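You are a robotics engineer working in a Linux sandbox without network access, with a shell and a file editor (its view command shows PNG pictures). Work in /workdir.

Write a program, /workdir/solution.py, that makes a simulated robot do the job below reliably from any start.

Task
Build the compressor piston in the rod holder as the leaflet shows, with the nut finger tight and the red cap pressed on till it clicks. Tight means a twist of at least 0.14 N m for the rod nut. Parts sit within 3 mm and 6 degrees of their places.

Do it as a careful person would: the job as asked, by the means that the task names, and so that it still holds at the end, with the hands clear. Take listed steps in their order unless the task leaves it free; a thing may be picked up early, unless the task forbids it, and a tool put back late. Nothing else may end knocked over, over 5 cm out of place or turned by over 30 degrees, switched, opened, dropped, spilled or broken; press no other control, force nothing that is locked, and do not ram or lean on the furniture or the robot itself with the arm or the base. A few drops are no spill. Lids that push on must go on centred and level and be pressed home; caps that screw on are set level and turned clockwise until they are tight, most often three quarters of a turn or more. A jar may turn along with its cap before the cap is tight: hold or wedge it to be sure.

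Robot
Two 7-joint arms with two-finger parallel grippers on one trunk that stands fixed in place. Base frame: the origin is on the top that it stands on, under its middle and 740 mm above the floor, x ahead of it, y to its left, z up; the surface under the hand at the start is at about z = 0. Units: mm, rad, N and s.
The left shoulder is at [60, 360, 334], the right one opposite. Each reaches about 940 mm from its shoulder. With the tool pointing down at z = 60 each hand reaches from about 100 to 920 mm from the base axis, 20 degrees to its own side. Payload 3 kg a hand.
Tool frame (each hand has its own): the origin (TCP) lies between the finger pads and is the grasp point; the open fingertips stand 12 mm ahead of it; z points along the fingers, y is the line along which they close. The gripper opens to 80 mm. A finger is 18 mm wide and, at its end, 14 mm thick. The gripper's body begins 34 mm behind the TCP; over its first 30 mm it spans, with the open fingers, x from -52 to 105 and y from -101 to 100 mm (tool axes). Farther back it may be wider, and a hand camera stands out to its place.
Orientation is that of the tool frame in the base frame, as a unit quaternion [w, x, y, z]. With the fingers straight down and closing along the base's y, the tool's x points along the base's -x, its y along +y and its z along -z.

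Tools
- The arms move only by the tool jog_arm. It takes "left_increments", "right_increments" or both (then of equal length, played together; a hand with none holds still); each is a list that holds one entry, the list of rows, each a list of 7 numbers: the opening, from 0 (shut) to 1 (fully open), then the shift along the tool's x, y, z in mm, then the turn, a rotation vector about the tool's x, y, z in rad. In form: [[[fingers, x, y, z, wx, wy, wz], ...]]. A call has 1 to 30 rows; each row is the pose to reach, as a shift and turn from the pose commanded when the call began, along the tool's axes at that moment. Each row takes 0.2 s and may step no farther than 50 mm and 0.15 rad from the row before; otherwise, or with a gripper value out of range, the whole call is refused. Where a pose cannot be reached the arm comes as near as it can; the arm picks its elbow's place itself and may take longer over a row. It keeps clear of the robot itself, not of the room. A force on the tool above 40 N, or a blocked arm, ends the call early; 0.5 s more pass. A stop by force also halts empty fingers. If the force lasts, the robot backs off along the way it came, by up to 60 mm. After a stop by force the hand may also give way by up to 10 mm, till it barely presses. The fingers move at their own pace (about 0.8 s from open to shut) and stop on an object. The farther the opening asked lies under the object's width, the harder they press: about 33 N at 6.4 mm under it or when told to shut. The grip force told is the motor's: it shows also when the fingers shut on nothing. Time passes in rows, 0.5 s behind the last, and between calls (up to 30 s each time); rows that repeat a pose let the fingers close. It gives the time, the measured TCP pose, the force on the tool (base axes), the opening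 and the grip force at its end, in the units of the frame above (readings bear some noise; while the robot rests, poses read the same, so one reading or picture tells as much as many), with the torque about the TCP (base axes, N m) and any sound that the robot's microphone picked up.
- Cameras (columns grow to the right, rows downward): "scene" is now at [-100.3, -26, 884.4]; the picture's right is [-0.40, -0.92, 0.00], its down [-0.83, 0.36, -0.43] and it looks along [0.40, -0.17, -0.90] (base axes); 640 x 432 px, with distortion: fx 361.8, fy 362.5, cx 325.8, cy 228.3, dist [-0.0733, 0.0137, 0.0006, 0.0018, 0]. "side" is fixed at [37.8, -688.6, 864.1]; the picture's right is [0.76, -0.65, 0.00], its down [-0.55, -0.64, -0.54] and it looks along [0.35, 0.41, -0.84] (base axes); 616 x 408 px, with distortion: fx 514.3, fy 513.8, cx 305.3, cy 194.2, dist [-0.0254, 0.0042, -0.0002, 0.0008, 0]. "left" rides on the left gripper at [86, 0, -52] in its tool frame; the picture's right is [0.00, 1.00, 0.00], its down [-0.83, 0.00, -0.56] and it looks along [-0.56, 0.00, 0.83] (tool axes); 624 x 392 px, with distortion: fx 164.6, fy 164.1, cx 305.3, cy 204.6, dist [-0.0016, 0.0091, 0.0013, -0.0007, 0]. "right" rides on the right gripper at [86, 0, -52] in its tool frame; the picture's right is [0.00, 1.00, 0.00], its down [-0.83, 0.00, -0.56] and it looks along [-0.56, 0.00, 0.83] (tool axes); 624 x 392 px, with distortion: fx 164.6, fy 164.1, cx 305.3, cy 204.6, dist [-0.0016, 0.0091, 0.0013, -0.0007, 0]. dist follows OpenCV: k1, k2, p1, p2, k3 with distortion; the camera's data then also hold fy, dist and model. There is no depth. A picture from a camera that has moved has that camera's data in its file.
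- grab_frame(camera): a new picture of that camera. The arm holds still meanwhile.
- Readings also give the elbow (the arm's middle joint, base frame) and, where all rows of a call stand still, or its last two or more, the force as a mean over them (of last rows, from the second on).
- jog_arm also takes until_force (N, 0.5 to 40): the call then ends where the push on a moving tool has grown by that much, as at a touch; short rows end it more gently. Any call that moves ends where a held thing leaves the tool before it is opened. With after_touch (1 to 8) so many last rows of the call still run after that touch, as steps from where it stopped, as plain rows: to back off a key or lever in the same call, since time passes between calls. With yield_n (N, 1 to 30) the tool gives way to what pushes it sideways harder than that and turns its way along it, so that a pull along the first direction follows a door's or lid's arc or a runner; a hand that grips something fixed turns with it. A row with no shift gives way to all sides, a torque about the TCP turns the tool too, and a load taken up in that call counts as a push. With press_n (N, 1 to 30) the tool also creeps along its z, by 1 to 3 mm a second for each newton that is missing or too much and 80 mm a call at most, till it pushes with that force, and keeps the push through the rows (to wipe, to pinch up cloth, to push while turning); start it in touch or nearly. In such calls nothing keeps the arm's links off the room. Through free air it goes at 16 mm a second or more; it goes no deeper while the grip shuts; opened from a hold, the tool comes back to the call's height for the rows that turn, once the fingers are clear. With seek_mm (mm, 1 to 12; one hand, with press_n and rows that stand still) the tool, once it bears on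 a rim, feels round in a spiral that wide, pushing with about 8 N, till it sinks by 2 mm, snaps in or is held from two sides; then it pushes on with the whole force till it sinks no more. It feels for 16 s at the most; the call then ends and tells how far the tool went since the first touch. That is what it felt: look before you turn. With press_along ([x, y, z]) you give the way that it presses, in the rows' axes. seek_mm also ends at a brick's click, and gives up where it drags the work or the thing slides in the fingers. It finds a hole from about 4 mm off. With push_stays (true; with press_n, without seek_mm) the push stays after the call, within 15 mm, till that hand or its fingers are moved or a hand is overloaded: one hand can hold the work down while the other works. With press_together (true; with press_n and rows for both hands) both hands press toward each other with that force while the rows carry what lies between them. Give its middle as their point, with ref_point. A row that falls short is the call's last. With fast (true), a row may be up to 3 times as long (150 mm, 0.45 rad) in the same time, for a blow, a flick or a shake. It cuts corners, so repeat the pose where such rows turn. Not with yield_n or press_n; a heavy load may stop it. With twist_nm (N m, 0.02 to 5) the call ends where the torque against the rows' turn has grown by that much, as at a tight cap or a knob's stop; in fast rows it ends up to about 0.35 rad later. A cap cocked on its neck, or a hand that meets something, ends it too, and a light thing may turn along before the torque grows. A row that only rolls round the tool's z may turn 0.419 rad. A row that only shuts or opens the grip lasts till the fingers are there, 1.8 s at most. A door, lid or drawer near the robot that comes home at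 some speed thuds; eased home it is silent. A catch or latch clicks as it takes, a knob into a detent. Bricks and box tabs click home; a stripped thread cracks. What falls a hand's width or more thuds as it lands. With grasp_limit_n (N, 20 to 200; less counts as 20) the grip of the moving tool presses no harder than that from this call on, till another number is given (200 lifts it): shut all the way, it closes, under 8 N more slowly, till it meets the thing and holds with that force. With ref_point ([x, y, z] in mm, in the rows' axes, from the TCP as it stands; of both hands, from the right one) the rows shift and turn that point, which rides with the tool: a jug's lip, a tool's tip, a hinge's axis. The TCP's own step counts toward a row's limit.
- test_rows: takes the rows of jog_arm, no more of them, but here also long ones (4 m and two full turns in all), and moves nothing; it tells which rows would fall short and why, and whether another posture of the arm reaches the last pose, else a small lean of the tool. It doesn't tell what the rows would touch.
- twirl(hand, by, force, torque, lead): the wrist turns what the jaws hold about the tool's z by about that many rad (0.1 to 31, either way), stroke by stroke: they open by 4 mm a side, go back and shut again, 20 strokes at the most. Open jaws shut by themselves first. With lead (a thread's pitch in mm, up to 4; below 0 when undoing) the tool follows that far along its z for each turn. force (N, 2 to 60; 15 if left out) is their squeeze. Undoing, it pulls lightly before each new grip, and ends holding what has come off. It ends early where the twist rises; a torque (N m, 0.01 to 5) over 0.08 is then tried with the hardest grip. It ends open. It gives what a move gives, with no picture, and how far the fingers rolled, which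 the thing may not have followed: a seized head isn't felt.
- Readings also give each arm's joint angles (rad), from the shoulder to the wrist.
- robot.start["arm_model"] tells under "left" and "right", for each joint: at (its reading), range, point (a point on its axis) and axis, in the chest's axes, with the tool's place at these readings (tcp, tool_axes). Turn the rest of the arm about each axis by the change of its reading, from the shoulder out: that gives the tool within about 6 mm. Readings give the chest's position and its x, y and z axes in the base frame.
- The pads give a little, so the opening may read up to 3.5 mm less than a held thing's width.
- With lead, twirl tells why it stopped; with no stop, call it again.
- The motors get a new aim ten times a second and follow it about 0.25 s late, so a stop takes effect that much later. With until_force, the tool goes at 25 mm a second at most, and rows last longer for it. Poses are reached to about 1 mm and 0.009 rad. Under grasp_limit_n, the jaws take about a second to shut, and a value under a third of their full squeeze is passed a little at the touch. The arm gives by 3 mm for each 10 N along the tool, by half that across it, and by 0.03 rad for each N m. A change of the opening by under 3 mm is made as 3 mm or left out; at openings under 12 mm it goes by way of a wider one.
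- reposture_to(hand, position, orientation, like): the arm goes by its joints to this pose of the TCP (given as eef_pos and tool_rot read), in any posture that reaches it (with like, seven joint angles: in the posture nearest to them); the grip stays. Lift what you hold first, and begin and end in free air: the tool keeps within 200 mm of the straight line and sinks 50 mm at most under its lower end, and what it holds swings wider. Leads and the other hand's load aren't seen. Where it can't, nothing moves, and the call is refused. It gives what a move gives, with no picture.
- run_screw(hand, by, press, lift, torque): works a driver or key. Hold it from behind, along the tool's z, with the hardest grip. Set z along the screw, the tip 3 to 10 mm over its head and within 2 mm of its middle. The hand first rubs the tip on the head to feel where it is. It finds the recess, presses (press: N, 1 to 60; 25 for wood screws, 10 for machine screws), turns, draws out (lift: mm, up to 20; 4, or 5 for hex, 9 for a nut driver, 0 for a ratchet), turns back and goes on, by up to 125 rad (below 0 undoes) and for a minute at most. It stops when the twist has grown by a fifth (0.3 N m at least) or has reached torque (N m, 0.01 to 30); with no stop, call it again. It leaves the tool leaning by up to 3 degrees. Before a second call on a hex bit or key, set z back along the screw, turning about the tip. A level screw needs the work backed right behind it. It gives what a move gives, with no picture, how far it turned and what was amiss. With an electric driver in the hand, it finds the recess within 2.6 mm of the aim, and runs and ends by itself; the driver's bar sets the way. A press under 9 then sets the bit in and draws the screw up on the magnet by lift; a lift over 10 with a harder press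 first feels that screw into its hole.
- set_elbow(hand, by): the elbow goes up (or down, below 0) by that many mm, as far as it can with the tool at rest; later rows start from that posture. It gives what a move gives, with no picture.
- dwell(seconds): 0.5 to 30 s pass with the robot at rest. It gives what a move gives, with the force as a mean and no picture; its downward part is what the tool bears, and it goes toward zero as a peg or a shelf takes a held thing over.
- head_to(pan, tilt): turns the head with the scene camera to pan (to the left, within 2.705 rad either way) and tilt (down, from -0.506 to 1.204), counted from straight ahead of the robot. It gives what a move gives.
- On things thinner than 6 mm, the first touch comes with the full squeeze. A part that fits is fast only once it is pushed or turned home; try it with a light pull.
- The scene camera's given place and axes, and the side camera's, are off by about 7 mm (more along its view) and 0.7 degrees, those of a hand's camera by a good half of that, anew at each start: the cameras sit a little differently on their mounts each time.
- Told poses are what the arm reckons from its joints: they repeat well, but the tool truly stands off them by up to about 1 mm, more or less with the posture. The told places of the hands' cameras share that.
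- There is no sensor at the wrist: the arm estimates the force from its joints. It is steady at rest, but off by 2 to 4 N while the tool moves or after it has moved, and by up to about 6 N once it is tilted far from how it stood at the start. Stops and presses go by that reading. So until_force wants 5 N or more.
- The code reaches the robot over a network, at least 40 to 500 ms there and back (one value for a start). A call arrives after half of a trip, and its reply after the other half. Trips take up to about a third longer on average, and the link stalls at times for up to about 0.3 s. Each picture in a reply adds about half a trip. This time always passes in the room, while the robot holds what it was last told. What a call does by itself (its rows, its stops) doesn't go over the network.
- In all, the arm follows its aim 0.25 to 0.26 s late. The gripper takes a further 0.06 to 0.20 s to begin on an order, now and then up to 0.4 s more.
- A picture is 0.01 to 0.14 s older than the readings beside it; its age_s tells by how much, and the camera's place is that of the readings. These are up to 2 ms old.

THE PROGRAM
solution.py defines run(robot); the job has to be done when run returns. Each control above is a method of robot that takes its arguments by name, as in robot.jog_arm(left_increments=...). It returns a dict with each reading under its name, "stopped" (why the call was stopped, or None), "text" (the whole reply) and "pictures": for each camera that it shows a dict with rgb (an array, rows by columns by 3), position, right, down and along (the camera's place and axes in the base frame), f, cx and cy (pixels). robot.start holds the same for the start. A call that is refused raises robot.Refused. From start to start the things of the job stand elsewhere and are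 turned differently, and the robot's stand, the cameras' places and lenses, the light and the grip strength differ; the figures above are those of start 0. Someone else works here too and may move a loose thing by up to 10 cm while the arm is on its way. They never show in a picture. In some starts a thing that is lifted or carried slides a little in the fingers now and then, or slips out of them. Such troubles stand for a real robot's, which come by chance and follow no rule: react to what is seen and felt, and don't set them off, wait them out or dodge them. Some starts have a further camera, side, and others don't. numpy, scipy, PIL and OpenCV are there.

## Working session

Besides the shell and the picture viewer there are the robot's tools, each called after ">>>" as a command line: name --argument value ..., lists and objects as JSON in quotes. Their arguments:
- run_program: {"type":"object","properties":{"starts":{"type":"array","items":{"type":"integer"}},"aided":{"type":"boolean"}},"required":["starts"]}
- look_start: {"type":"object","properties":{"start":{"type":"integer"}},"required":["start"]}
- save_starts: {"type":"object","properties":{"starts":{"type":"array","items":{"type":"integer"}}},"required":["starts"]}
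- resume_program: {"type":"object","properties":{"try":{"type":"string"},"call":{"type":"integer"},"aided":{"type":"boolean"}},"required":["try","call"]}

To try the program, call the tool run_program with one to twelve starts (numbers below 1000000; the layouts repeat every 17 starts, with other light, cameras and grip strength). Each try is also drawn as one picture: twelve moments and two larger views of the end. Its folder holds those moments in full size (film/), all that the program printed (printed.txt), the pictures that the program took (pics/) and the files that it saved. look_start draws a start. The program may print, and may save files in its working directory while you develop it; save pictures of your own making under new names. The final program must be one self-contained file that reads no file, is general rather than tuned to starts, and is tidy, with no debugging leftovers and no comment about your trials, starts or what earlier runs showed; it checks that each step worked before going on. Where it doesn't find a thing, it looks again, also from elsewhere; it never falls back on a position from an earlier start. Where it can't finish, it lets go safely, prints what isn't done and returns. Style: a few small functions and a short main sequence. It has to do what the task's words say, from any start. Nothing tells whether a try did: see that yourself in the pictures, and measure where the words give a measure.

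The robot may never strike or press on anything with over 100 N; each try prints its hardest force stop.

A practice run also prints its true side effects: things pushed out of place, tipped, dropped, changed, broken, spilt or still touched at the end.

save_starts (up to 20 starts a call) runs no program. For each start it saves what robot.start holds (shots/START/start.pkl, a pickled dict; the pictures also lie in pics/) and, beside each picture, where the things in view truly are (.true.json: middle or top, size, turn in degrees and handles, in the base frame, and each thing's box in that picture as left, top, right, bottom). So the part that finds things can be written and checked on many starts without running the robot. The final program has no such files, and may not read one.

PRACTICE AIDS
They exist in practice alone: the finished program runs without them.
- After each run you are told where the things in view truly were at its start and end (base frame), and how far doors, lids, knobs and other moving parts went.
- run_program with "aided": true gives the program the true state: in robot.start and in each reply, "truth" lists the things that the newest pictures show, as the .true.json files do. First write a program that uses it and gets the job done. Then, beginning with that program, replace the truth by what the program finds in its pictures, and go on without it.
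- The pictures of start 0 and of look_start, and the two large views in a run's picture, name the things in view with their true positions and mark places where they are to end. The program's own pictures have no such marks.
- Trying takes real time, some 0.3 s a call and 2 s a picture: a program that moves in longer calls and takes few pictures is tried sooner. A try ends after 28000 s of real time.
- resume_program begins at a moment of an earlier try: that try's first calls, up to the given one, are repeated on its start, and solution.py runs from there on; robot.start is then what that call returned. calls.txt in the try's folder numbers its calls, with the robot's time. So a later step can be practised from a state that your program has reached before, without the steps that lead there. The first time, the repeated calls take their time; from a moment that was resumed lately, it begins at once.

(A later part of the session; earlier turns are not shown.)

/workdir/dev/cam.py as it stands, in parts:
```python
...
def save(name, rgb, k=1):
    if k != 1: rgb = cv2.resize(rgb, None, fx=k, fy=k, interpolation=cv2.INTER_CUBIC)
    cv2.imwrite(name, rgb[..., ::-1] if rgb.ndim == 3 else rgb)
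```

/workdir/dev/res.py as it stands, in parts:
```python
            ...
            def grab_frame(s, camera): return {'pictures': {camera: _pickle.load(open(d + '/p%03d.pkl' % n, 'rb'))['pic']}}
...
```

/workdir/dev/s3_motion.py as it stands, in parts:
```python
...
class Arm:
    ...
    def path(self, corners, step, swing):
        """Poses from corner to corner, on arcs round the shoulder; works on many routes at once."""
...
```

View /workdir/runs/055_start1005/film.png

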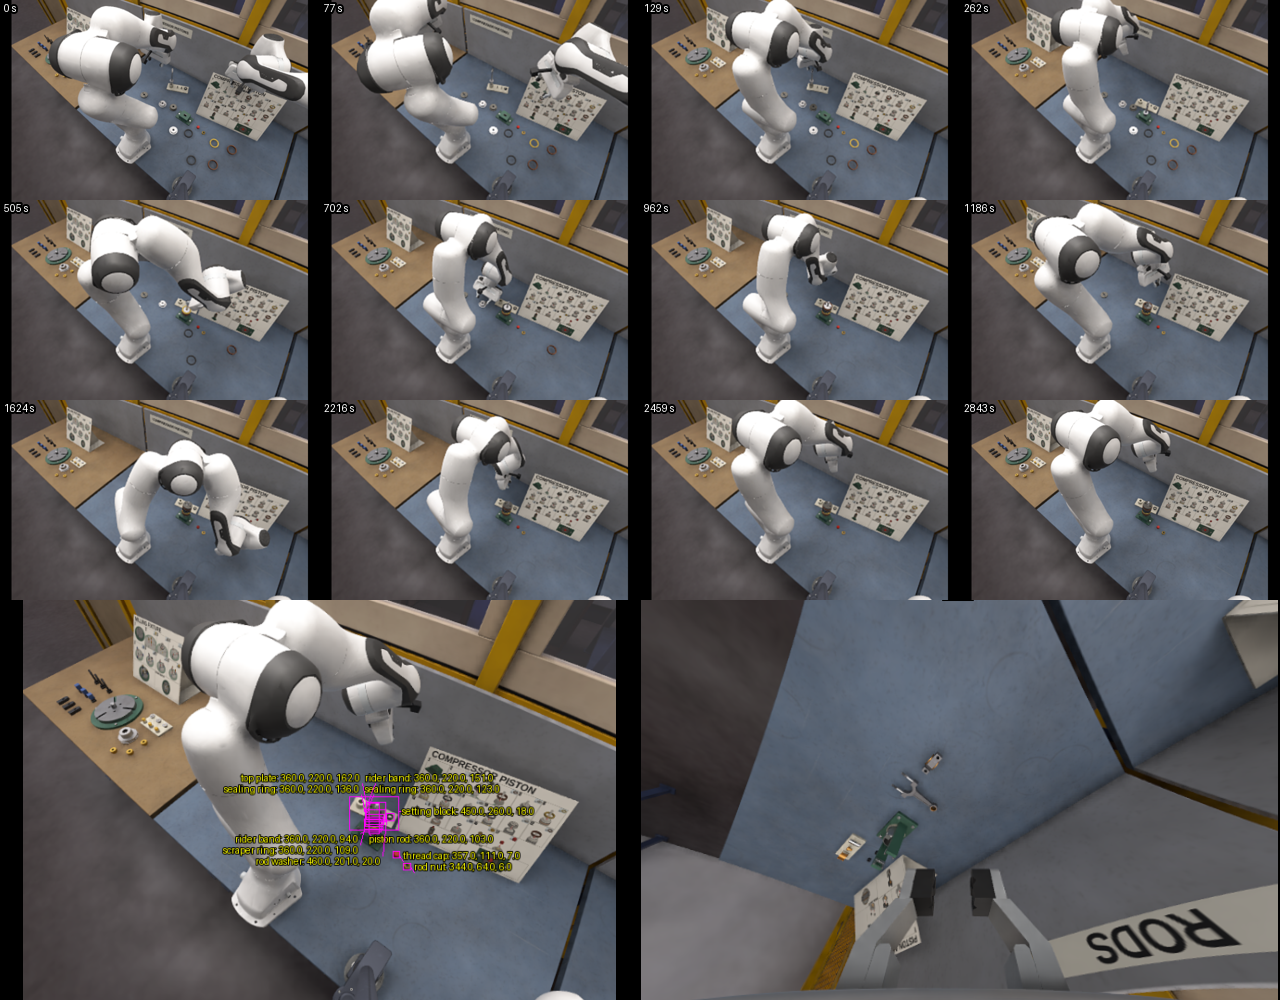

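```bash
cd /workdir/runs/055_start1005; ls; ls pics | wc -l; head -5 calls.txt; grep -n -i "stop" calls.txt | head -20; cat ../../dev/mkres; cat ../../dev/res.py; cat ../../dev/shim.py
```

```text
calls.txt
film
film.png
pics
printed.txt
solution.py
766
1 0.3 s test_rows
2 3.9 s jog_arm
3 7.5 s jog_arm
4 7.7 s test_rows
5 9.7 s jog_arm
#!/bin/bash
# mkres RUN CALL [MORE] [PIN]
cd /workdir; dev/mk res; echo "_RUN, _CALL, _MORE, _PIN = '$1', $2, ${3:-1}, ${4:-1}" >> solution.py

# ---- development only: goes on from a moment of a logged run, with a search for the part in hand
import re as _re, glob as _glob
def _run(robot):
    d = _glob.glob('/workdir/runs/%s*' % _RUN)[0]; L = open(d + '/log.txt').read()
    L = L[:_re.search(r'^%d ' % (_CALL + 1), L, _re.M).start()] if _re.search(r'^%d ' % (_CALL + 1), L, _re.M) else L
    L = L[:max(m.end() for m in _re.finditer(r'^(\d+) .*$', L, _re.M) if int(m.group(1)) <= _CALL)]
    mounts = [np.array(eval(x)) / [1, 1, 1, 1e3, 1e3, 1e3] for x in _re.findall(r'^mount (\[.*\])', L, _re.M)]
    holders = [np.array(eval(x)) for x in _re.findall(r'^holder (\[.*\])', L, _re.M)]
    arms = [Arm(robot, 'right'), Arm(robot, 'left')]; arms = arms if holders[0][1] < 0 else arms[::-1]
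    bench = Bench(arms, round(holders[0][1] / 2) * 2)
    for a, m, h in zip(arms, mounts, holders): a.mount, a.holder = m, np.r_[h[:3], round(h[3] / (np.pi / 2)) * np.pi / 2 if abs(h[3] + 1.57) < 0.011 else h[3], 0]
    ns = [int(n) for n in _re.findall(r'^(\d+) PIC survey/overview', L, _re.M)][-3:]
    def pic(n):
        class R:
            def grab_frame(s, camera): return {'pictures': {camera: _pickle.load(open(d + '/p%03d.pkl' % n, 'rb'))['pic']}}
        a = copy(arms[0]); a.robot = R(); return a.look()
    b = copy(bench); b.overview = lambda: [pic(n) for n in ns]; b.work_with = b.view = lambda *a: None
    b.calibrate = lambda *a: setattr(b, 'stack', arms[0].holder); b.survey()
    for k in ('fixed', 'leaflet', 'rack', 'first_plan', 'stack', 'loose'): setattr(bench, k, getattr(b, k))
    done = len(_re.findall(r'^STEP', L, _re.M)) - 1; bench.built = STEPS[:done]
    taken = [s.kind for s in STEPS[:done + 1]]
    bench.loose = [p for p in bench.loose if p.slot and p.kind not in taken]
    if taken.count('dowel pin') == 1: bench.loose.append(Part('dowel pin', seat_of(IN_RACK[_PIN], bench.rack), IN_RACK[_PIN]))
    last = _re.findall(r'^\d+ jog_arm (.) ', L, _re.M)[-1]; bench.arm = next(a for a in arms if a.side[0] == last); bench.surveys = 3
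    _init = Errand.__init__
    def init(s, bench, step): _init(s, bench, step); s.claimed = len(bench.built) == done
    Errand.__init__ = init
    _rec, count = Errand.recover, []
    def recover(s, trouble):
        _rec(s, trouble); count.append(1)
        if len(count) > 3: raise KeyError
    Errand.recover = recover
    try:
        for step in STEPS[done:done + _MORE]: build_in(bench, step)
        print('done')
    except (Trouble, KeyError) as t: print('Stopped', t)


# ---- development only: logs every call and keeps every picture
import pickle as _pickle, traceback as _tb, time as _time
class _Log:
    def __init__(s, robot):
        s.robot = robot; s.start = robot.start; s.Refused = robot.Refused; s.n = 0; s.f = open('log.txt', 'w'); s.last = robot.start
        _pickle.dump({k: v for k, v in robot.start.items()}, open('start.pkl', 'wb'))
    def __getattr__(s, name):
        def call(**kw):
            s.n += 1
            side = kw.get('hand') or (kw.get('camera') if kw.get('camera') in ('left', 'right') else 'left' if 'left_increments' in kw else 'right')
            extra = {k: (np.round(v, 2).tolist() if isinstance(v, (list, float)) else v) for k, v in kw.items() if 'incr' not in k and k not in ('position', 'orientation', 'hand')}
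            who = '/'.join(f.name for f in _tb.extract_stack()[:-1] if 'solution' in f.filename and f.name not in ('run', 'move', '<listcomp>', '<lambda>', '_run'))
            try: r = getattr(s.robot, name)(**kw)
            except s.Refused as e:
                s.n -= 1
                print('REFUSED', name, side, extra, e, file=s.f, flush=True); raise
            if name == 'grab_frame':
                l = s.last
                _pickle.dump(dict(pic=r['pictures'][kw['camera']], p=np.array(l[side + '_eef_pos']), R=Rotation.from_quat(np.roll(l[side + '_tool_rot'], -1)).as_matrix(), w=l[side + '_gripper_width'], truth=r.get('truth'), who=who), open('p%03d.pkl' % s.n, 'wb'))
                print(s.n, 'PIC', who, file=s.f, flush=True)
            elif 'time' in r and side + '_eef_pos' in r:
                s.last = r
                known = ('time', 'left_', 'right_', 'chest', 'head', 'left joints', 'right joints', 'stops so', 'stopped in')
                rest = [l for l in r['text'].split('\n') if not l.startswith(known)]
                print(s.n, name, side[0], who, 't', r['time'], 'p', r[side + '_eef_pos'], 'w', r[side + '_gripper_width'], 'F', r[side + '_ft_force'],
                      'q', np.round(r[side + '_joint angles'], 2).tolist(), extra or '', ' | '.join(rest), '' if not r.get('stopped') or 'as much as was asked' in r['stopped'] else 'STOP ' + r['stopped'][:110], file=s.f, flush=True)
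            elif 'every row is in reach' not in r['text']: print(s.n, name, extra, r['text'][:300], file=s.f, flush=True)
            return r
        return call
_run = run
def note(*a):
    print(*[np.round(x, 2).tolist() if isinstance(x, (np.ndarray, float, np.floating)) else x for x in a], file=_LOG.f, flush=True)
def run(robot):
    global _LOG
    _LOG = _Log(robot); t = _time.process_time()
    _run(_LOG)
    print('robot time', _LOG.last['time'], 'calls', _LOG.n, 'cpu', round(_time.process_time() - t))
```

```bash
cd /workdir/runs/055_start1005; ls pics | head -60 | tr '\n' ' '; echo; ls film; sed -n 30,140p calls.txt | tr '\n' ';'; cat pics/$(ls pics | grep json | sed -n 16p) | head -c 600
```

```text
000_left.json 000_left.png 000_right.json 000_right.png 000_scene.json 000_scene.png 000_side.json 000_side.png 007_left.json 007_left.png 011_left.json 011_left.png 014_left.json 014_left.png 018_left.json 018_left.png 025_left.json 025_left.png 040_left.json 040_left.png 047_left.json 047_left.png 057_right.json 057_right.png 060_right.json 060_right.png 068_right.json 068_right.png 073_right.json 073_right.png 082_right.json 082_right.png 089_right.json 089_right.png 098_left.json 098_left.png 1003_left.json 1003_left.png 1007_left.json 1007_left.png 1011_left.json 1011_left.png 1016_left.json 1016_left.png 1019_left.json 1019_left.png 101_left.json 101_left.png 1022_left.json 1022_left.png 1025_left.json 1025_left.png 1029_left.json 1029_left.png 1034_left.json 1034_left.png 1039_left.json 1039_left.png 1043_left.json 1043_left.png 
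00_0s.png
01_77s.png
02_129s.png
03_262s.png
04_505s.png
05_702s.png
06_962s.png
07_1186s.png
08_1624s.png
09_2216s.png
10_2459s.png
11_2843s.png
30 35.7 s test_rows;31 38.7 s jog_arm;32 41.7 s jog_arm;33 41.8 s grab_frame;34 43.8 s jog_arm;35 45.6 s jog_arm;36 48.5 s reposture_to;37 48.7 s test_rows;38 53.1 s jog_arm;39 53.2 s grab_frame;40 58.0 s jog_arm;41 58.2 s test_rows;42 63.1 s jog_arm;43 63.5 s test_rows;44 67.2 s jog_arm;45 70.8 s jog_arm;46 70.9 s grab_frame;47 71.3 s test_rows;48 74.0 s jog_arm;49 74.1 s grab_frame;50 76.6 s jog_arm;51 79.7 s reposture_to;52 79.9 s test_rows;53 83.1 s jog_arm;54 86.1 s jog_arm;55 86.2 s grab_frame;56 88.3 s jog_arm;57 88.5 s test_rows;58 90.7 s jog_arm;59 90.8 s grab_frame;60 92.2 s jog_arm;61 93.9 s jog_arm;62 97.8 s reposture_to;63 98.0 s test_rows;64 101.1 s jog_arm;65 104.1 s jog_arm;66 104.2 s grab_frame;67 106.3 s jog_arm;68 106.6 s test_rows;69 110.1 s jog_arm;70 113.3 s jog_arm;71 113.4 s grab_frame;72 115.9 s jog_arm;73 116.1 s test_rows;74 120.5 s jog_arm;75 124.7 s jog_arm;76 125.0 s test_rows;77 129.2 s jog_arm;78 129.3 s grab_frame;79 130.6 s jog_arm;80 133.5 s jog_arm;81 133.6 s grab_frame;82 134.8 s jog_arm;83 136.3 s jog_arm;84 138.1 s jog_arm;85 139.3 s jog_arm;86 139.5 s test_rows;87 142.3 s jog_arm;88 146.7 s jog_arm;89 147.7 s jog_arm;90 147.7 s grab_frame;91 149.9 s jog_arm;92 153.5 s jog_arm;93 156.8 s jog_arm;94 157.8 s jog_arm;95 159.2 s jog_arm;96 159.6 s test_rows;97 161.6 s jog_arm;98 166.2 s jog_arm;99 167.4 s jog_arm;100 167.6 s test_rows;101 172.0 s jog_arm;102 172.1 s grab_frame;103 173.2 s jog_arm;104 175.2 s jog_arm;105 176.2 s jog_arm;106 178.9 s jog_arm;107 179.3 s test_rows;108 182.3 s jog_arm;109 182.4 s grab_frame;110 182.8 s test_rows;111 185.2 s jog_arm;112 185.2 s grab_frame;113 185.8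 s test_rows;114 188.2 s jog_arm;115 188.2 s grab_frame;116 188.8 s test_rows;117 192.4 s jog_arm;118 192.5 s grab_frame;119 194.4 s jog_arm;120 194.6 s test_rows;121 198.2 s jog_arm;122 198.2 s grab_frame;123 200.1 s jog_arm;124 200.3 s test_rows;125 202.7 s jog_arm;126 202.8 s grab_frame;127 210.5 s jog_arm;128 212.3 s jog_arm;129 214.5 s reposture_to;130 214.8 s test_rows;131 219.0 s jog_arm;132 219.1 s grab_frame;133 221.5 s jog_arm;134 222.8 s jog_arm;135 224.7 s reposture_to;136 225.8 s jog_arm;137 226.6 s reposture_to;138 226.8 s test_rows;139 230.4 s jog_arm;140 230.5 s grab_frame;{"position": [407.9, 213.4, 168.3], "right": [-0.8653, -0.5012, 0.0021], "down": [-0.4974, 0.8582, -0.1262], "along": [0.0615, -0.1102, -0.992], "f": 164.6, "cx": 305.3, "cy": 204.6, "fy": 164.1, "dist": [-0.0016, 0.0091, 0.0013, -0.0007, 0], "model": "radial", "age_s": 0.087}
```

```bash
cd /workdir/runs/055_start1005; ls pics | grep png | sort -n | head -34 | tr '\n' ' '; python - <<'E'
from PIL import Image, ImageDraw
import glob,os
fs=sorted(glob.glob('pics/*_left.png'),key=lambda f:int(os.path.basename(f).split('_')[0]))
fs=[f for f in fs if int(os.path.basename(f).split('_')[0])>=98][:6]
W=Image.new('RGB',(1248,392*3))
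for k,f in enumerate(fs):
    im=Image.open(f); ImageDraw.Draw(im).text((4,4),f,fill='yellow'); W.paste(im,(624*(k%2),392*(k//2)))
W.save('/workdir/v/r1005.png')
E
```

```text
000_left.png 000_right.png 000_scene.png 000_side.png 007_left.png 011_left.png 014_left.png 018_left.png 025_left.png 040_left.png 047_left.png 057_right.png 060_right.png 068_right.png 073_right.png 082_right.png 089_right.png 098_left.png 101_left.png 112_left.png 126_left.png 134_left.png 138_left.png 141_left.png 144_left.png 149_left.png 153_left.png 160_left.png 169_left.png 176_left.png 181_left.png 185_left.png 190_left.png 197_left.png 
```

View /workdir/v/r1005.png

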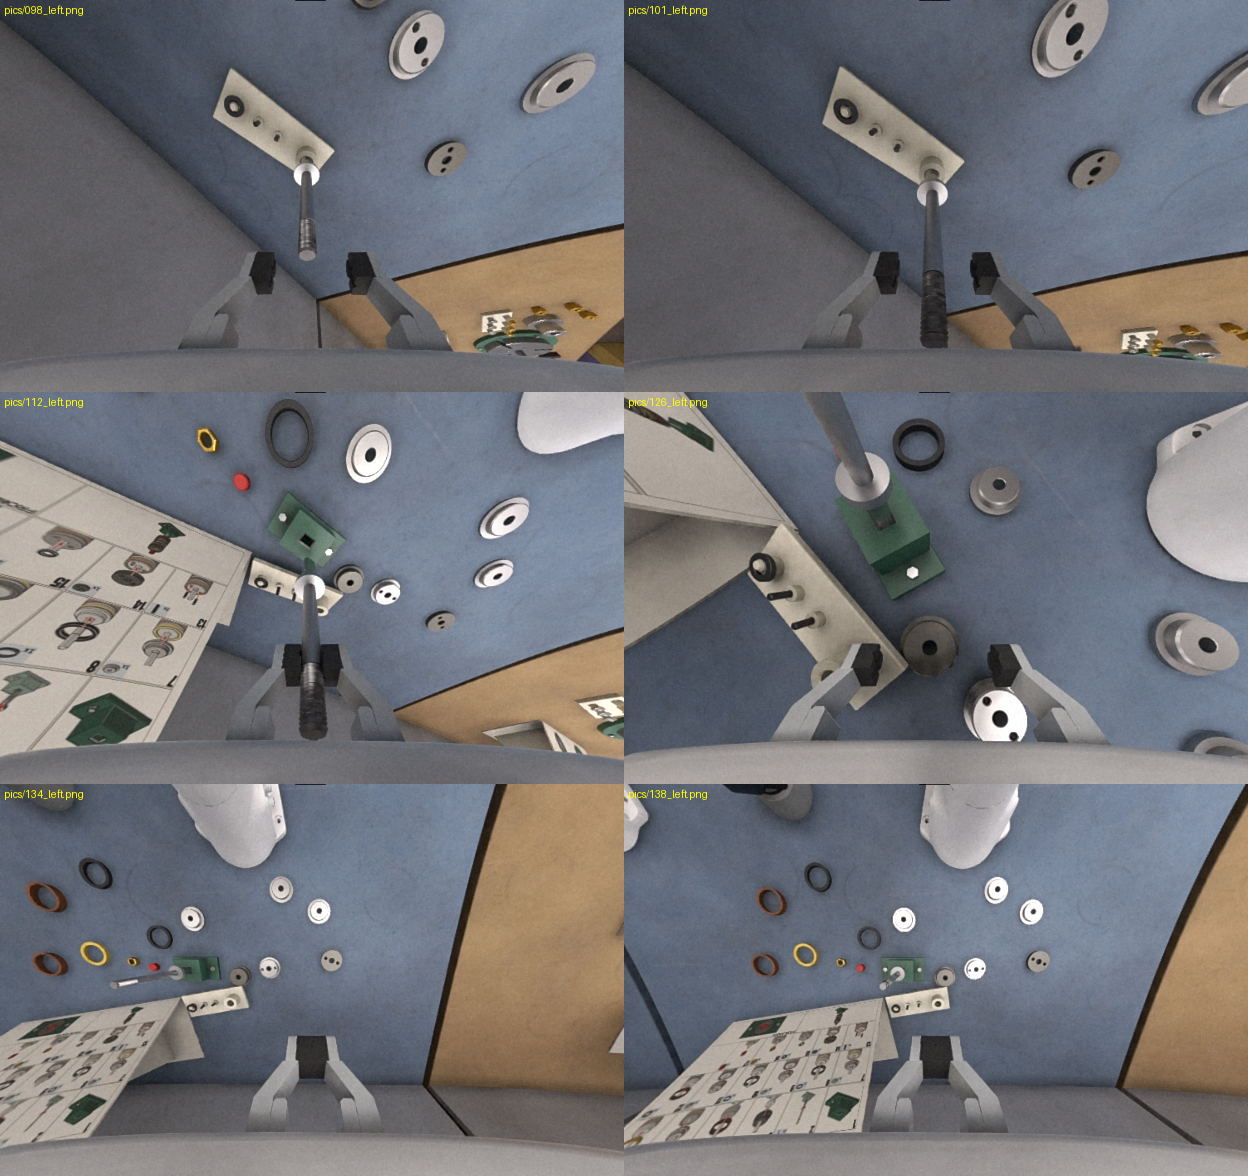

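```bash
cd /workdir; cp solution.py dev/old/v43_solution.py; cat > solution.py <<'E'
import numpy as np
from PIL import Image
def run(robot):
    print(robot.start['text'][:900])
    for c in ('left','scene','side'):
        try: r=robot.grab_frame(camera=c)
        except Exception as e: continue
        Image.fromarray(r['pictures'][c]['rgb']).save(c+'_x.png')
        for t in r.get('truth') or []:
            if t['name'] in ('piston rod','setting block','rod washer'): print(c,t)
E
```

```text
(no output)
```

>>> resume_program --try "055_start1005" --call 84 --aided true

```text
start 1005: the program ran to its end; ended at 139 s after 3 calls; force stops 0; side effects: cp rod is still touched; picture: runs/056_start1005/film.png
truly, at the start (base frame, mm): piston rod middle [523.0, 451.0, 103.0], turned -66.0 degrees; bottom plate middle [380.0, 328.0, 10.0], turned -102.0 degrees; rider band middle [206.0, -77.0, 6.0], turned -112.0 degrees; ring carrier middle [241.0, 226.0, 7.0], turned -102.0 degrees; scraper ring middle [326.0, -24.0, 4.0], turned -79.0 degrees; ring carrier middle [176.0, 441.0, 7.0], turned -83.0 degrees; sealing ring middle [284.0, 139.0, 4.0], turned -86.0 degrees; ring carrier middle [222.0, 529.0, 7.0], turned -73.0 degrees; sealing ring middle [153.0, 35.0, 4.0], turned -103.0 degrees; band carrier middle [358.0, 406.0, 9.0], turned -82.0 degrees; rider band middle [354.0, -129.0, 6.0], turned -109.0 degrees; dowel pin middle [543.0, 405.0, 21.0], turned -66.0 degrees; dowel pin middle [555.0, 378.0, 21.0], turned -66.0 degrees; top plate middle [337.0, 564.0, 5.0], turned -111.0 degrees; rod washer middle [569.0, 348.0, 20.0], turned -66.0 degrees; rod nut middle [344.0, 64.0, 6.0], turned -81.0 degrees
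truly, at the end (base frame, mm): piston rod middle [521.0, 451.0, 145.0], turned -65.0 degrees; bottom plate middle [380.0, 328.0, 10.0], turned -102.0 degrees; rider band middle [206.0, -77.0, 6.0], turned -112.0 degrees; ring carrier middle [241.0, 226.0, 7.0], turned -102.0 degrees; scraper ring middle [326.0, -24.0, 4.0], turned -79.0 degrees; ring carrier middle [176.0, 441.0, 7.0], turned -83.0 degrees; sealing ring middle [284.0, 139.0, 4.0], turned -86.0 degrees; ring carrier middle [222.0, 529.0, 7.0], turned -73.0 degrees; sealing ring middle [153.0, 35.0, 4.0], turned -103.0 degrees; band carrier middle [358.0, 406.0, 9.0], turned -82.0 degrees; rider band middle [354.0, -129.0, 6.0], turned -109.0 degrees; dowel pin middle [544.0, 406.0, 61.0], turned -64.0 degrees; dowel pin middle [557.0, 379.0, 60.0], turned -64.0 degrees; top plate middle [337.0, 564.0, 5.0], turned -111.0 degrees; rod washer middle [570.0, 351.0, 59.0], turned -64.0 degrees; rod nut middle [344.0, 64.0, 6.0], turned -81.0 degrees
time: 138.1
left_eef_pos: [521.7, 451.9, 207.9]
left_tool_rot: [-0.001, -0.502, 0.865, 0.0]
left_ft_force: [-0.8, -0.3, -5.0]
left_ft_torque: [0.09, -0.17, -0.07]
left_gripper_width: 11.5
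left_grip_force: 35.3
left_joint angles: [-0.195, -0.038, 0.0, 2.47, 0.002, 0.712, 0.855]
left_elbow: [129.0, 374.1, 652.9]
right_eef_pos: [297.8, -729.8, 431.2]
right_tool_rot: [0.002, 0.388, 0.922, -0.001]
right_ft_force: [-1.3, 3.3, -0.6]
right_ft_torque: [-0.41, -0.04, -0.13]
right_gripper_width: 79.9
right_grip_force: 0.1
right_joint angles: [-0.29, -0.476, -0.592, 2.21, -0.265, 1.34, 0.031]
right_elbow: [-34.0, -380.1, 646.1]
left joints allow a turn about the tool's z of: [4.363, -1.222]
chest position: [0.0, 0.1, 334.0]
chest axes: [[1.0, 0.0, -0.0001], [0.0, 1.0, -0.0001], [0.0001, 0.0001, 1.0]]
head pan, tilt: [0.663, 0.997]
left {'name': 'piston rod', 'centre': [521.0, 451.0, 145.0], 'size': [30.0, 30.0, 185.0], 'yaw': -65.0, 'tilt': 0, 'foot_top_z': [52.0, 238.0]}
left {'name': 'rod washer', 'centre': [571.0, 351.0, 60.0], 'size': [24.0, 24.0, 4.0], 'yaw': -64.0, 'tilt': 1, 'foot_top_z': [57.0, 62.0]}
scene {'name': 'piston rod', 'centre': [521.0, 451.0, 145.0], 'size': [30.0, 30.0, 185.0], 'yaw': -65.0, 'tilt': 0, 'foot_top_z': [52.0, 237.0]}
scene {'name': 'rod washer', 'centre': [570.0, 351.0, 59.0], 'size': [24.0, 24.0, 4.0], 'yaw': -64.0, 'tilt': 1, 'foot_top_z': [57.0, 62.0]}
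side {'name': 'piston rod', 'centre': [521.0, 451.0, 145.0], 'size': [30.0, 30.0, 185.0], 'yaw': -65.0, 'tilt': 0, 'foot_top_z': [52.0, 237.0]}
side {'name': 'rod washer', 'centre': [570.0, 351.0, 59.0], 'size': [24.0, 24.0, 4.0], 'yaw': -64.0, 'tilt': 1, 'foot_top_z': [57.0, 62.0]}
```

>>> resume_program --try "055_start1005" --call 85 --aided true

```text
start 1005: the program ran to its end; ended at 140 s after 3 calls; force stops 0; side effects: cp rod is still touched; picture: runs/057_start1005/film.png
truly, at the start (base frame, mm): piston rod middle [523.0, 451.0, 103.0], turned -66.0 degrees; bottom plate middle [380.0, 328.0, 10.0], turned -102.0 degrees; rider band middle [206.0, -77.0, 6.0], turned -112.0 degrees; ring carrier middle [241.0, 226.0, 7.0], turned -102.0 degrees; scraper ring middle [326.0, -24.0, 4.0], turned -79.0 degrees; ring carrier middle [176.0, 441.0, 7.0], turned -83.0 degrees; sealing ring middle [284.0, 139.0, 4.0], turned -86.0 degrees; ring carrier middle [222.0, 529.0, 7.0], turned -73.0 degrees; sealing ring middle [153.0, 35.0, 4.0], turned -103.0 degrees; band carrier middle [358.0, 406.0, 9.0], turned -82.0 degrees; rider band middle [354.0, -129.0, 6.0], turned -109.0 degrees; dowel pin middle [543.0, 405.0, 21.0], turned -66.0 degrees; dowel pin middle [555.0, 378.0, 21.0], turned -66.0 degrees; top plate middle [337.0, 564.0, 5.0], turned -111.0 degrees; rod washer middle [569.0, 348.0, 20.0], turned -66.0 degrees; rod nut middle [344.0, 64.0, 6.0], turned -81.0 degrees
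truly, at the end (base frame, mm): piston rod middle [521.0, 452.0, 192.0], turned -65.0 degrees; bottom plate middle [380.0, 328.0, 10.0], turned -102.0 degrees; rider band middle [206.0, -77.0, 6.0], turned -112.0 degrees; ring carrier middle [241.0, 226.0, 7.0], turned -102.0 degrees; scraper ring middle [326.0, -24.0, 4.0], turned -79.0 degrees; ring carrier middle [176.0, 441.0, 7.0], turned -83.0 degrees; sealing ring middle [284.0, 139.0, 4.0], turned -86.0 degrees; ring carrier middle [222.0, 529.0, 7.0], turned -73.0 degrees; sealing ring middle [153.0, 35.0, 4.0], turned -103.0 degrees; band carrier middle [358.0, 406.0, 9.0], turned -82.0 degrees; rider band middle [354.0, -129.0, 6.0], turned -109.0 degrees; dowel pin middle [543.0, 407.0, 107.0], turned -64.0 degrees; dowel pin middle [556.0, 380.0, 106.0], turned -64.0 degrees; top plate middle [337.0, 564.0, 5.0], turned -111.0 degrees; rod washer middle [570.0, 352.0, 105.0], turned -64.0 degrees; rod nut middle [344.0, 64.0, 6.0], turned -81.0 degrees
time: 139.3
left_eef_pos: [521.6, 452.6, 254.6]
left_tool_rot: [-0.001, -0.502, 0.865, 0.0]
left_ft_force: [1.0, 0.5, -4.9]
left_ft_torque: [-0.12, -0.12, 0.01]
left_gripper_width: 11.5
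left_grip_force: 35.3
left_joint angles: [-0.195, -0.124, -0.002, 2.428, 0.002, 0.84, 0.853]
left_elbow: [102.0, 368.1, 657.9]
right_eef_pos: [297.9, -729.8, 431.2]
right_tool_rot: [0.002, 0.388, 0.922, -0.001]
right_ft_force: [-1.2, 3.4, -0.6]
right_ft_torque: [-0.43, -0.04, -0.1]
right_gripper_width: 79.9
right_grip_force: 0.1
right_joint angles: [-0.29, -0.476, -0.592, 2.21, -0.265, 1.34, 0.031]
right_elbow: [-34.0, -380.1, 646.1]
left joints allow a turn about the tool's z of: [4.538, -1.222]
chest position: [0.0, 0.1, 334.0]
chest axes: [[1.0, 0.0, -0.0001], [0.0, 1.0, -0.0001], [0.0001, 0.0001, 1.0]]
head pan, tilt: [0.663, 0.997]
left {'name': 'piston rod', 'centre': [521.0, 452.0, 192.0], 'size': [30.0, 30.0, 185.0], 'yaw': -65.0, 'tilt': 0, 'foot_top_z': [99.0, 284.0]}
left {'name': 'rod washer', 'centre': [570.0, 352.0, 105.0], 'size': [24.0, 24.0, 4.0], 'yaw': -64.0, 'tilt': 2, 'foot_top_z': [103.0, 108.0]}
scene {'name': 'piston rod', 'centre': [521.0, 452.0, 192.0], 'size': [30.0, 30.0, 185.0], 'yaw': -65.0, 'tilt': 0, 'foot_top_z': [99.0, 284.0]}
scene {'name': 'rod washer', 'centre': [570.0, 352.0, 105.0], 'size': [24.0, 24.0, 4.0], 'yaw': -64.0, 'tilt': 2, 'foot_top_z': [103.0, 108.0]}
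side {'name': 'piston rod', 'centre': [521.0, 452.0, 192.0], 'size': [30.0, 30.0, 185.0], 'yaw': -65.0, 'tilt': 0, 'foot_top_z': [99.0, 284.0]}
side {'name': 'rod washer', 'centre': [570.0, 352.0, 105.0], 'size': [24.0, 24.0, 4.0], 'yaw': -64.0, 'tilt': 2, 'foot_top_z': [102.0, 107.0]}
```

>>> resume_program --try "055_start1005" --call 87 --aided true

```text
start 1005: the program ran to its end; ended at 143 s after 3 calls; force stops 0; side effects: cp rod is still touched; picture: runs/058_start1005/film.png
truly, at the start (base frame, mm): piston rod middle [523.0, 451.0, 103.0], turned -66.0 degrees; bottom plate middle [380.0, 328.0, 10.0], turned -102.0 degrees; rider band middle [206.0, -77.0, 6.0], turned -112.0 degrees; ring carrier middle [241.0, 226.0, 7.0], turned -102.0 degrees; scraper ring middle [326.0, -24.0, 4.0], turned -79.0 degrees; ring carrier middle [176.0, 441.0, 7.0], turned -83.0 degrees; sealing ring middle [284.0, 139.0, 4.0], turned -86.0 degrees; ring carrier middle [222.0, 529.0, 7.0], turned -73.0 degrees; sealing ring middle [153.0, 35.0, 4.0], turned -103.0 degrees; band carrier middle [358.0, 406.0, 9.0], turned -82.0 degrees; rider band middle [354.0, -129.0, 6.0], turned -109.0 degrees; dowel pin middle [543.0, 405.0, 21.0], turned -66.0 degrees; dowel pin middle [555.0, 378.0, 21.0], turned -66.0 degrees; top plate middle [337.0, 564.0, 5.0], turned -111.0 degrees; rod washer middle [569.0, 348.0, 20.0], turned -66.0 degrees; rod nut middle [344.0, 64.0, 6.0], turned -81.0 degrees
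truly, at the end (base frame, mm): piston rod middle [375.0, 233.0, 179.0], turned -89.0 degrees; bottom plate middle [379.0, 328.0, 10.0], turned -101.0 degrees; rider band middle [206.0, -77.0, 6.0], turned -112.0 degrees; ring carrier middle [241.0, 226.0, 7.0], turned -102.0 degrees; scraper ring middle [326.0, -24.0, 4.0], turned -79.0 degrees; ring carrier middle [176.0, 441.0, 7.0], turned -83.0 degrees; sealing ring middle [284.0, 139.0, 4.0], turned -86.0 degrees; ring carrier middle [222.0, 529.0, 7.0], turned -73.0 degrees; sealing ring middle [153.0, 35.0, 4.0], turned -103.0 degrees; band carrier middle [358.0, 406.0, 9.0], turned -82.0 degrees; rider band middle [354.0, -129.0, 6.0], turned -109.0 degrees; dowel pin middle [460.0, 232.0, 30.0], turned -80.0 degrees; top plate middle [337.0, 564.0, 5.0], turned -111.0 degrees; rod washer middle [466.0, 201.0, 29.0], turned -65.0 degrees; rod nut middle [344.0, 64.0, 6.0], turned -81.0 degrees; thread cap middle [357.0, 111.0, 7.0], turned -58.0 degrees
time: 142.3
left_eef_pos: [374.2, 232.3, 241.2]
left_tool_rot: [-0.001, -0.309, 0.951, -0.003]
left_ft_force: [-0.4, 0.3, -1.8]
left_ft_torque: [-0.27, -0.2, -0.01]
left_gripper_width: 11.5
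left_grip_force: 35.3
left_joint angles: [0.155, -0.539, 0.25, 2.841, 0.182, 0.831, 0.876]
left_elbow: [-35.0, 354.1, 645.9]
right_eef_pos: [297.7, -729.8, 431.2]
right_tool_rot: [0.002, 0.388, 0.922, -0.001]
right_ft_force: [-1.2, 3.2, 0.9]
right_ft_torque: [-0.34, -0.07, -0.09]
right_gripper_width: 79.9
right_grip_force: 0.1
right_joint angles: [-0.29, -0.476, -0.592, 2.21, -0.265, 1.34, 0.031]
right_elbow: [-34.0, -380.1, 646.1]
left joints allow a turn about the tool's z of: [5.411, -1.745]
chest position: [0.0, 0.1, 334.0]
chest axes: [[1.0, 0.0, 0.0], [0.0, 1.0, 0.0], [0.0, 0.0, 1.0]]
head pan, tilt: [0.663, 0.997]
left {'name': 'piston rod', 'centre': [375.0, 232.0, 178.0], 'size': [30.0, 30.0, 185.0], 'yaw': -89.0, 'tilt': 1, 'foot_top_z': [85.0, 271.0]}
left {'name': 'rod washer', 'centre': [466.0, 201.0, 29.0], 'size': [24.0, 24.0, 4.0], 'yaw': -65.0, 'tilt': 19, 'foot_top_z': [22.0, 35.0]}
scene {'name': 'piston rod', 'centre': [375.0, 232.0, 178.0], 'size': [30.0, 30.0, 185.0], 'yaw': -89.0, 'tilt': 1, 'foot_top_z': [85.0, 271.0]}
scene {'name': 'rod washer', 'centre': [466.0, 201.0, 29.0], 'size': [24.0, 24.0, 4.0], 'yaw': -65.0, 'tilt': 19, 'foot_top_z': [22.0, 35.0]}
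side {'name': 'piston rod', 'centre': [375.0, 233.0, 179.0], 'size': [30.0, 30.0, 185.0], 'yaw': -89.0, 'tilt': 1, 'foot_top_z': [86.0, 272.0]}
side {'name': 'rod washer', 'centre': [466.0, 201.0, 29.0], 'size': [24.0, 24.0, 4.0], 'yaw': -65.0, 'tilt': 19, 'foot_top_z': [22.0, 35.0]}
```

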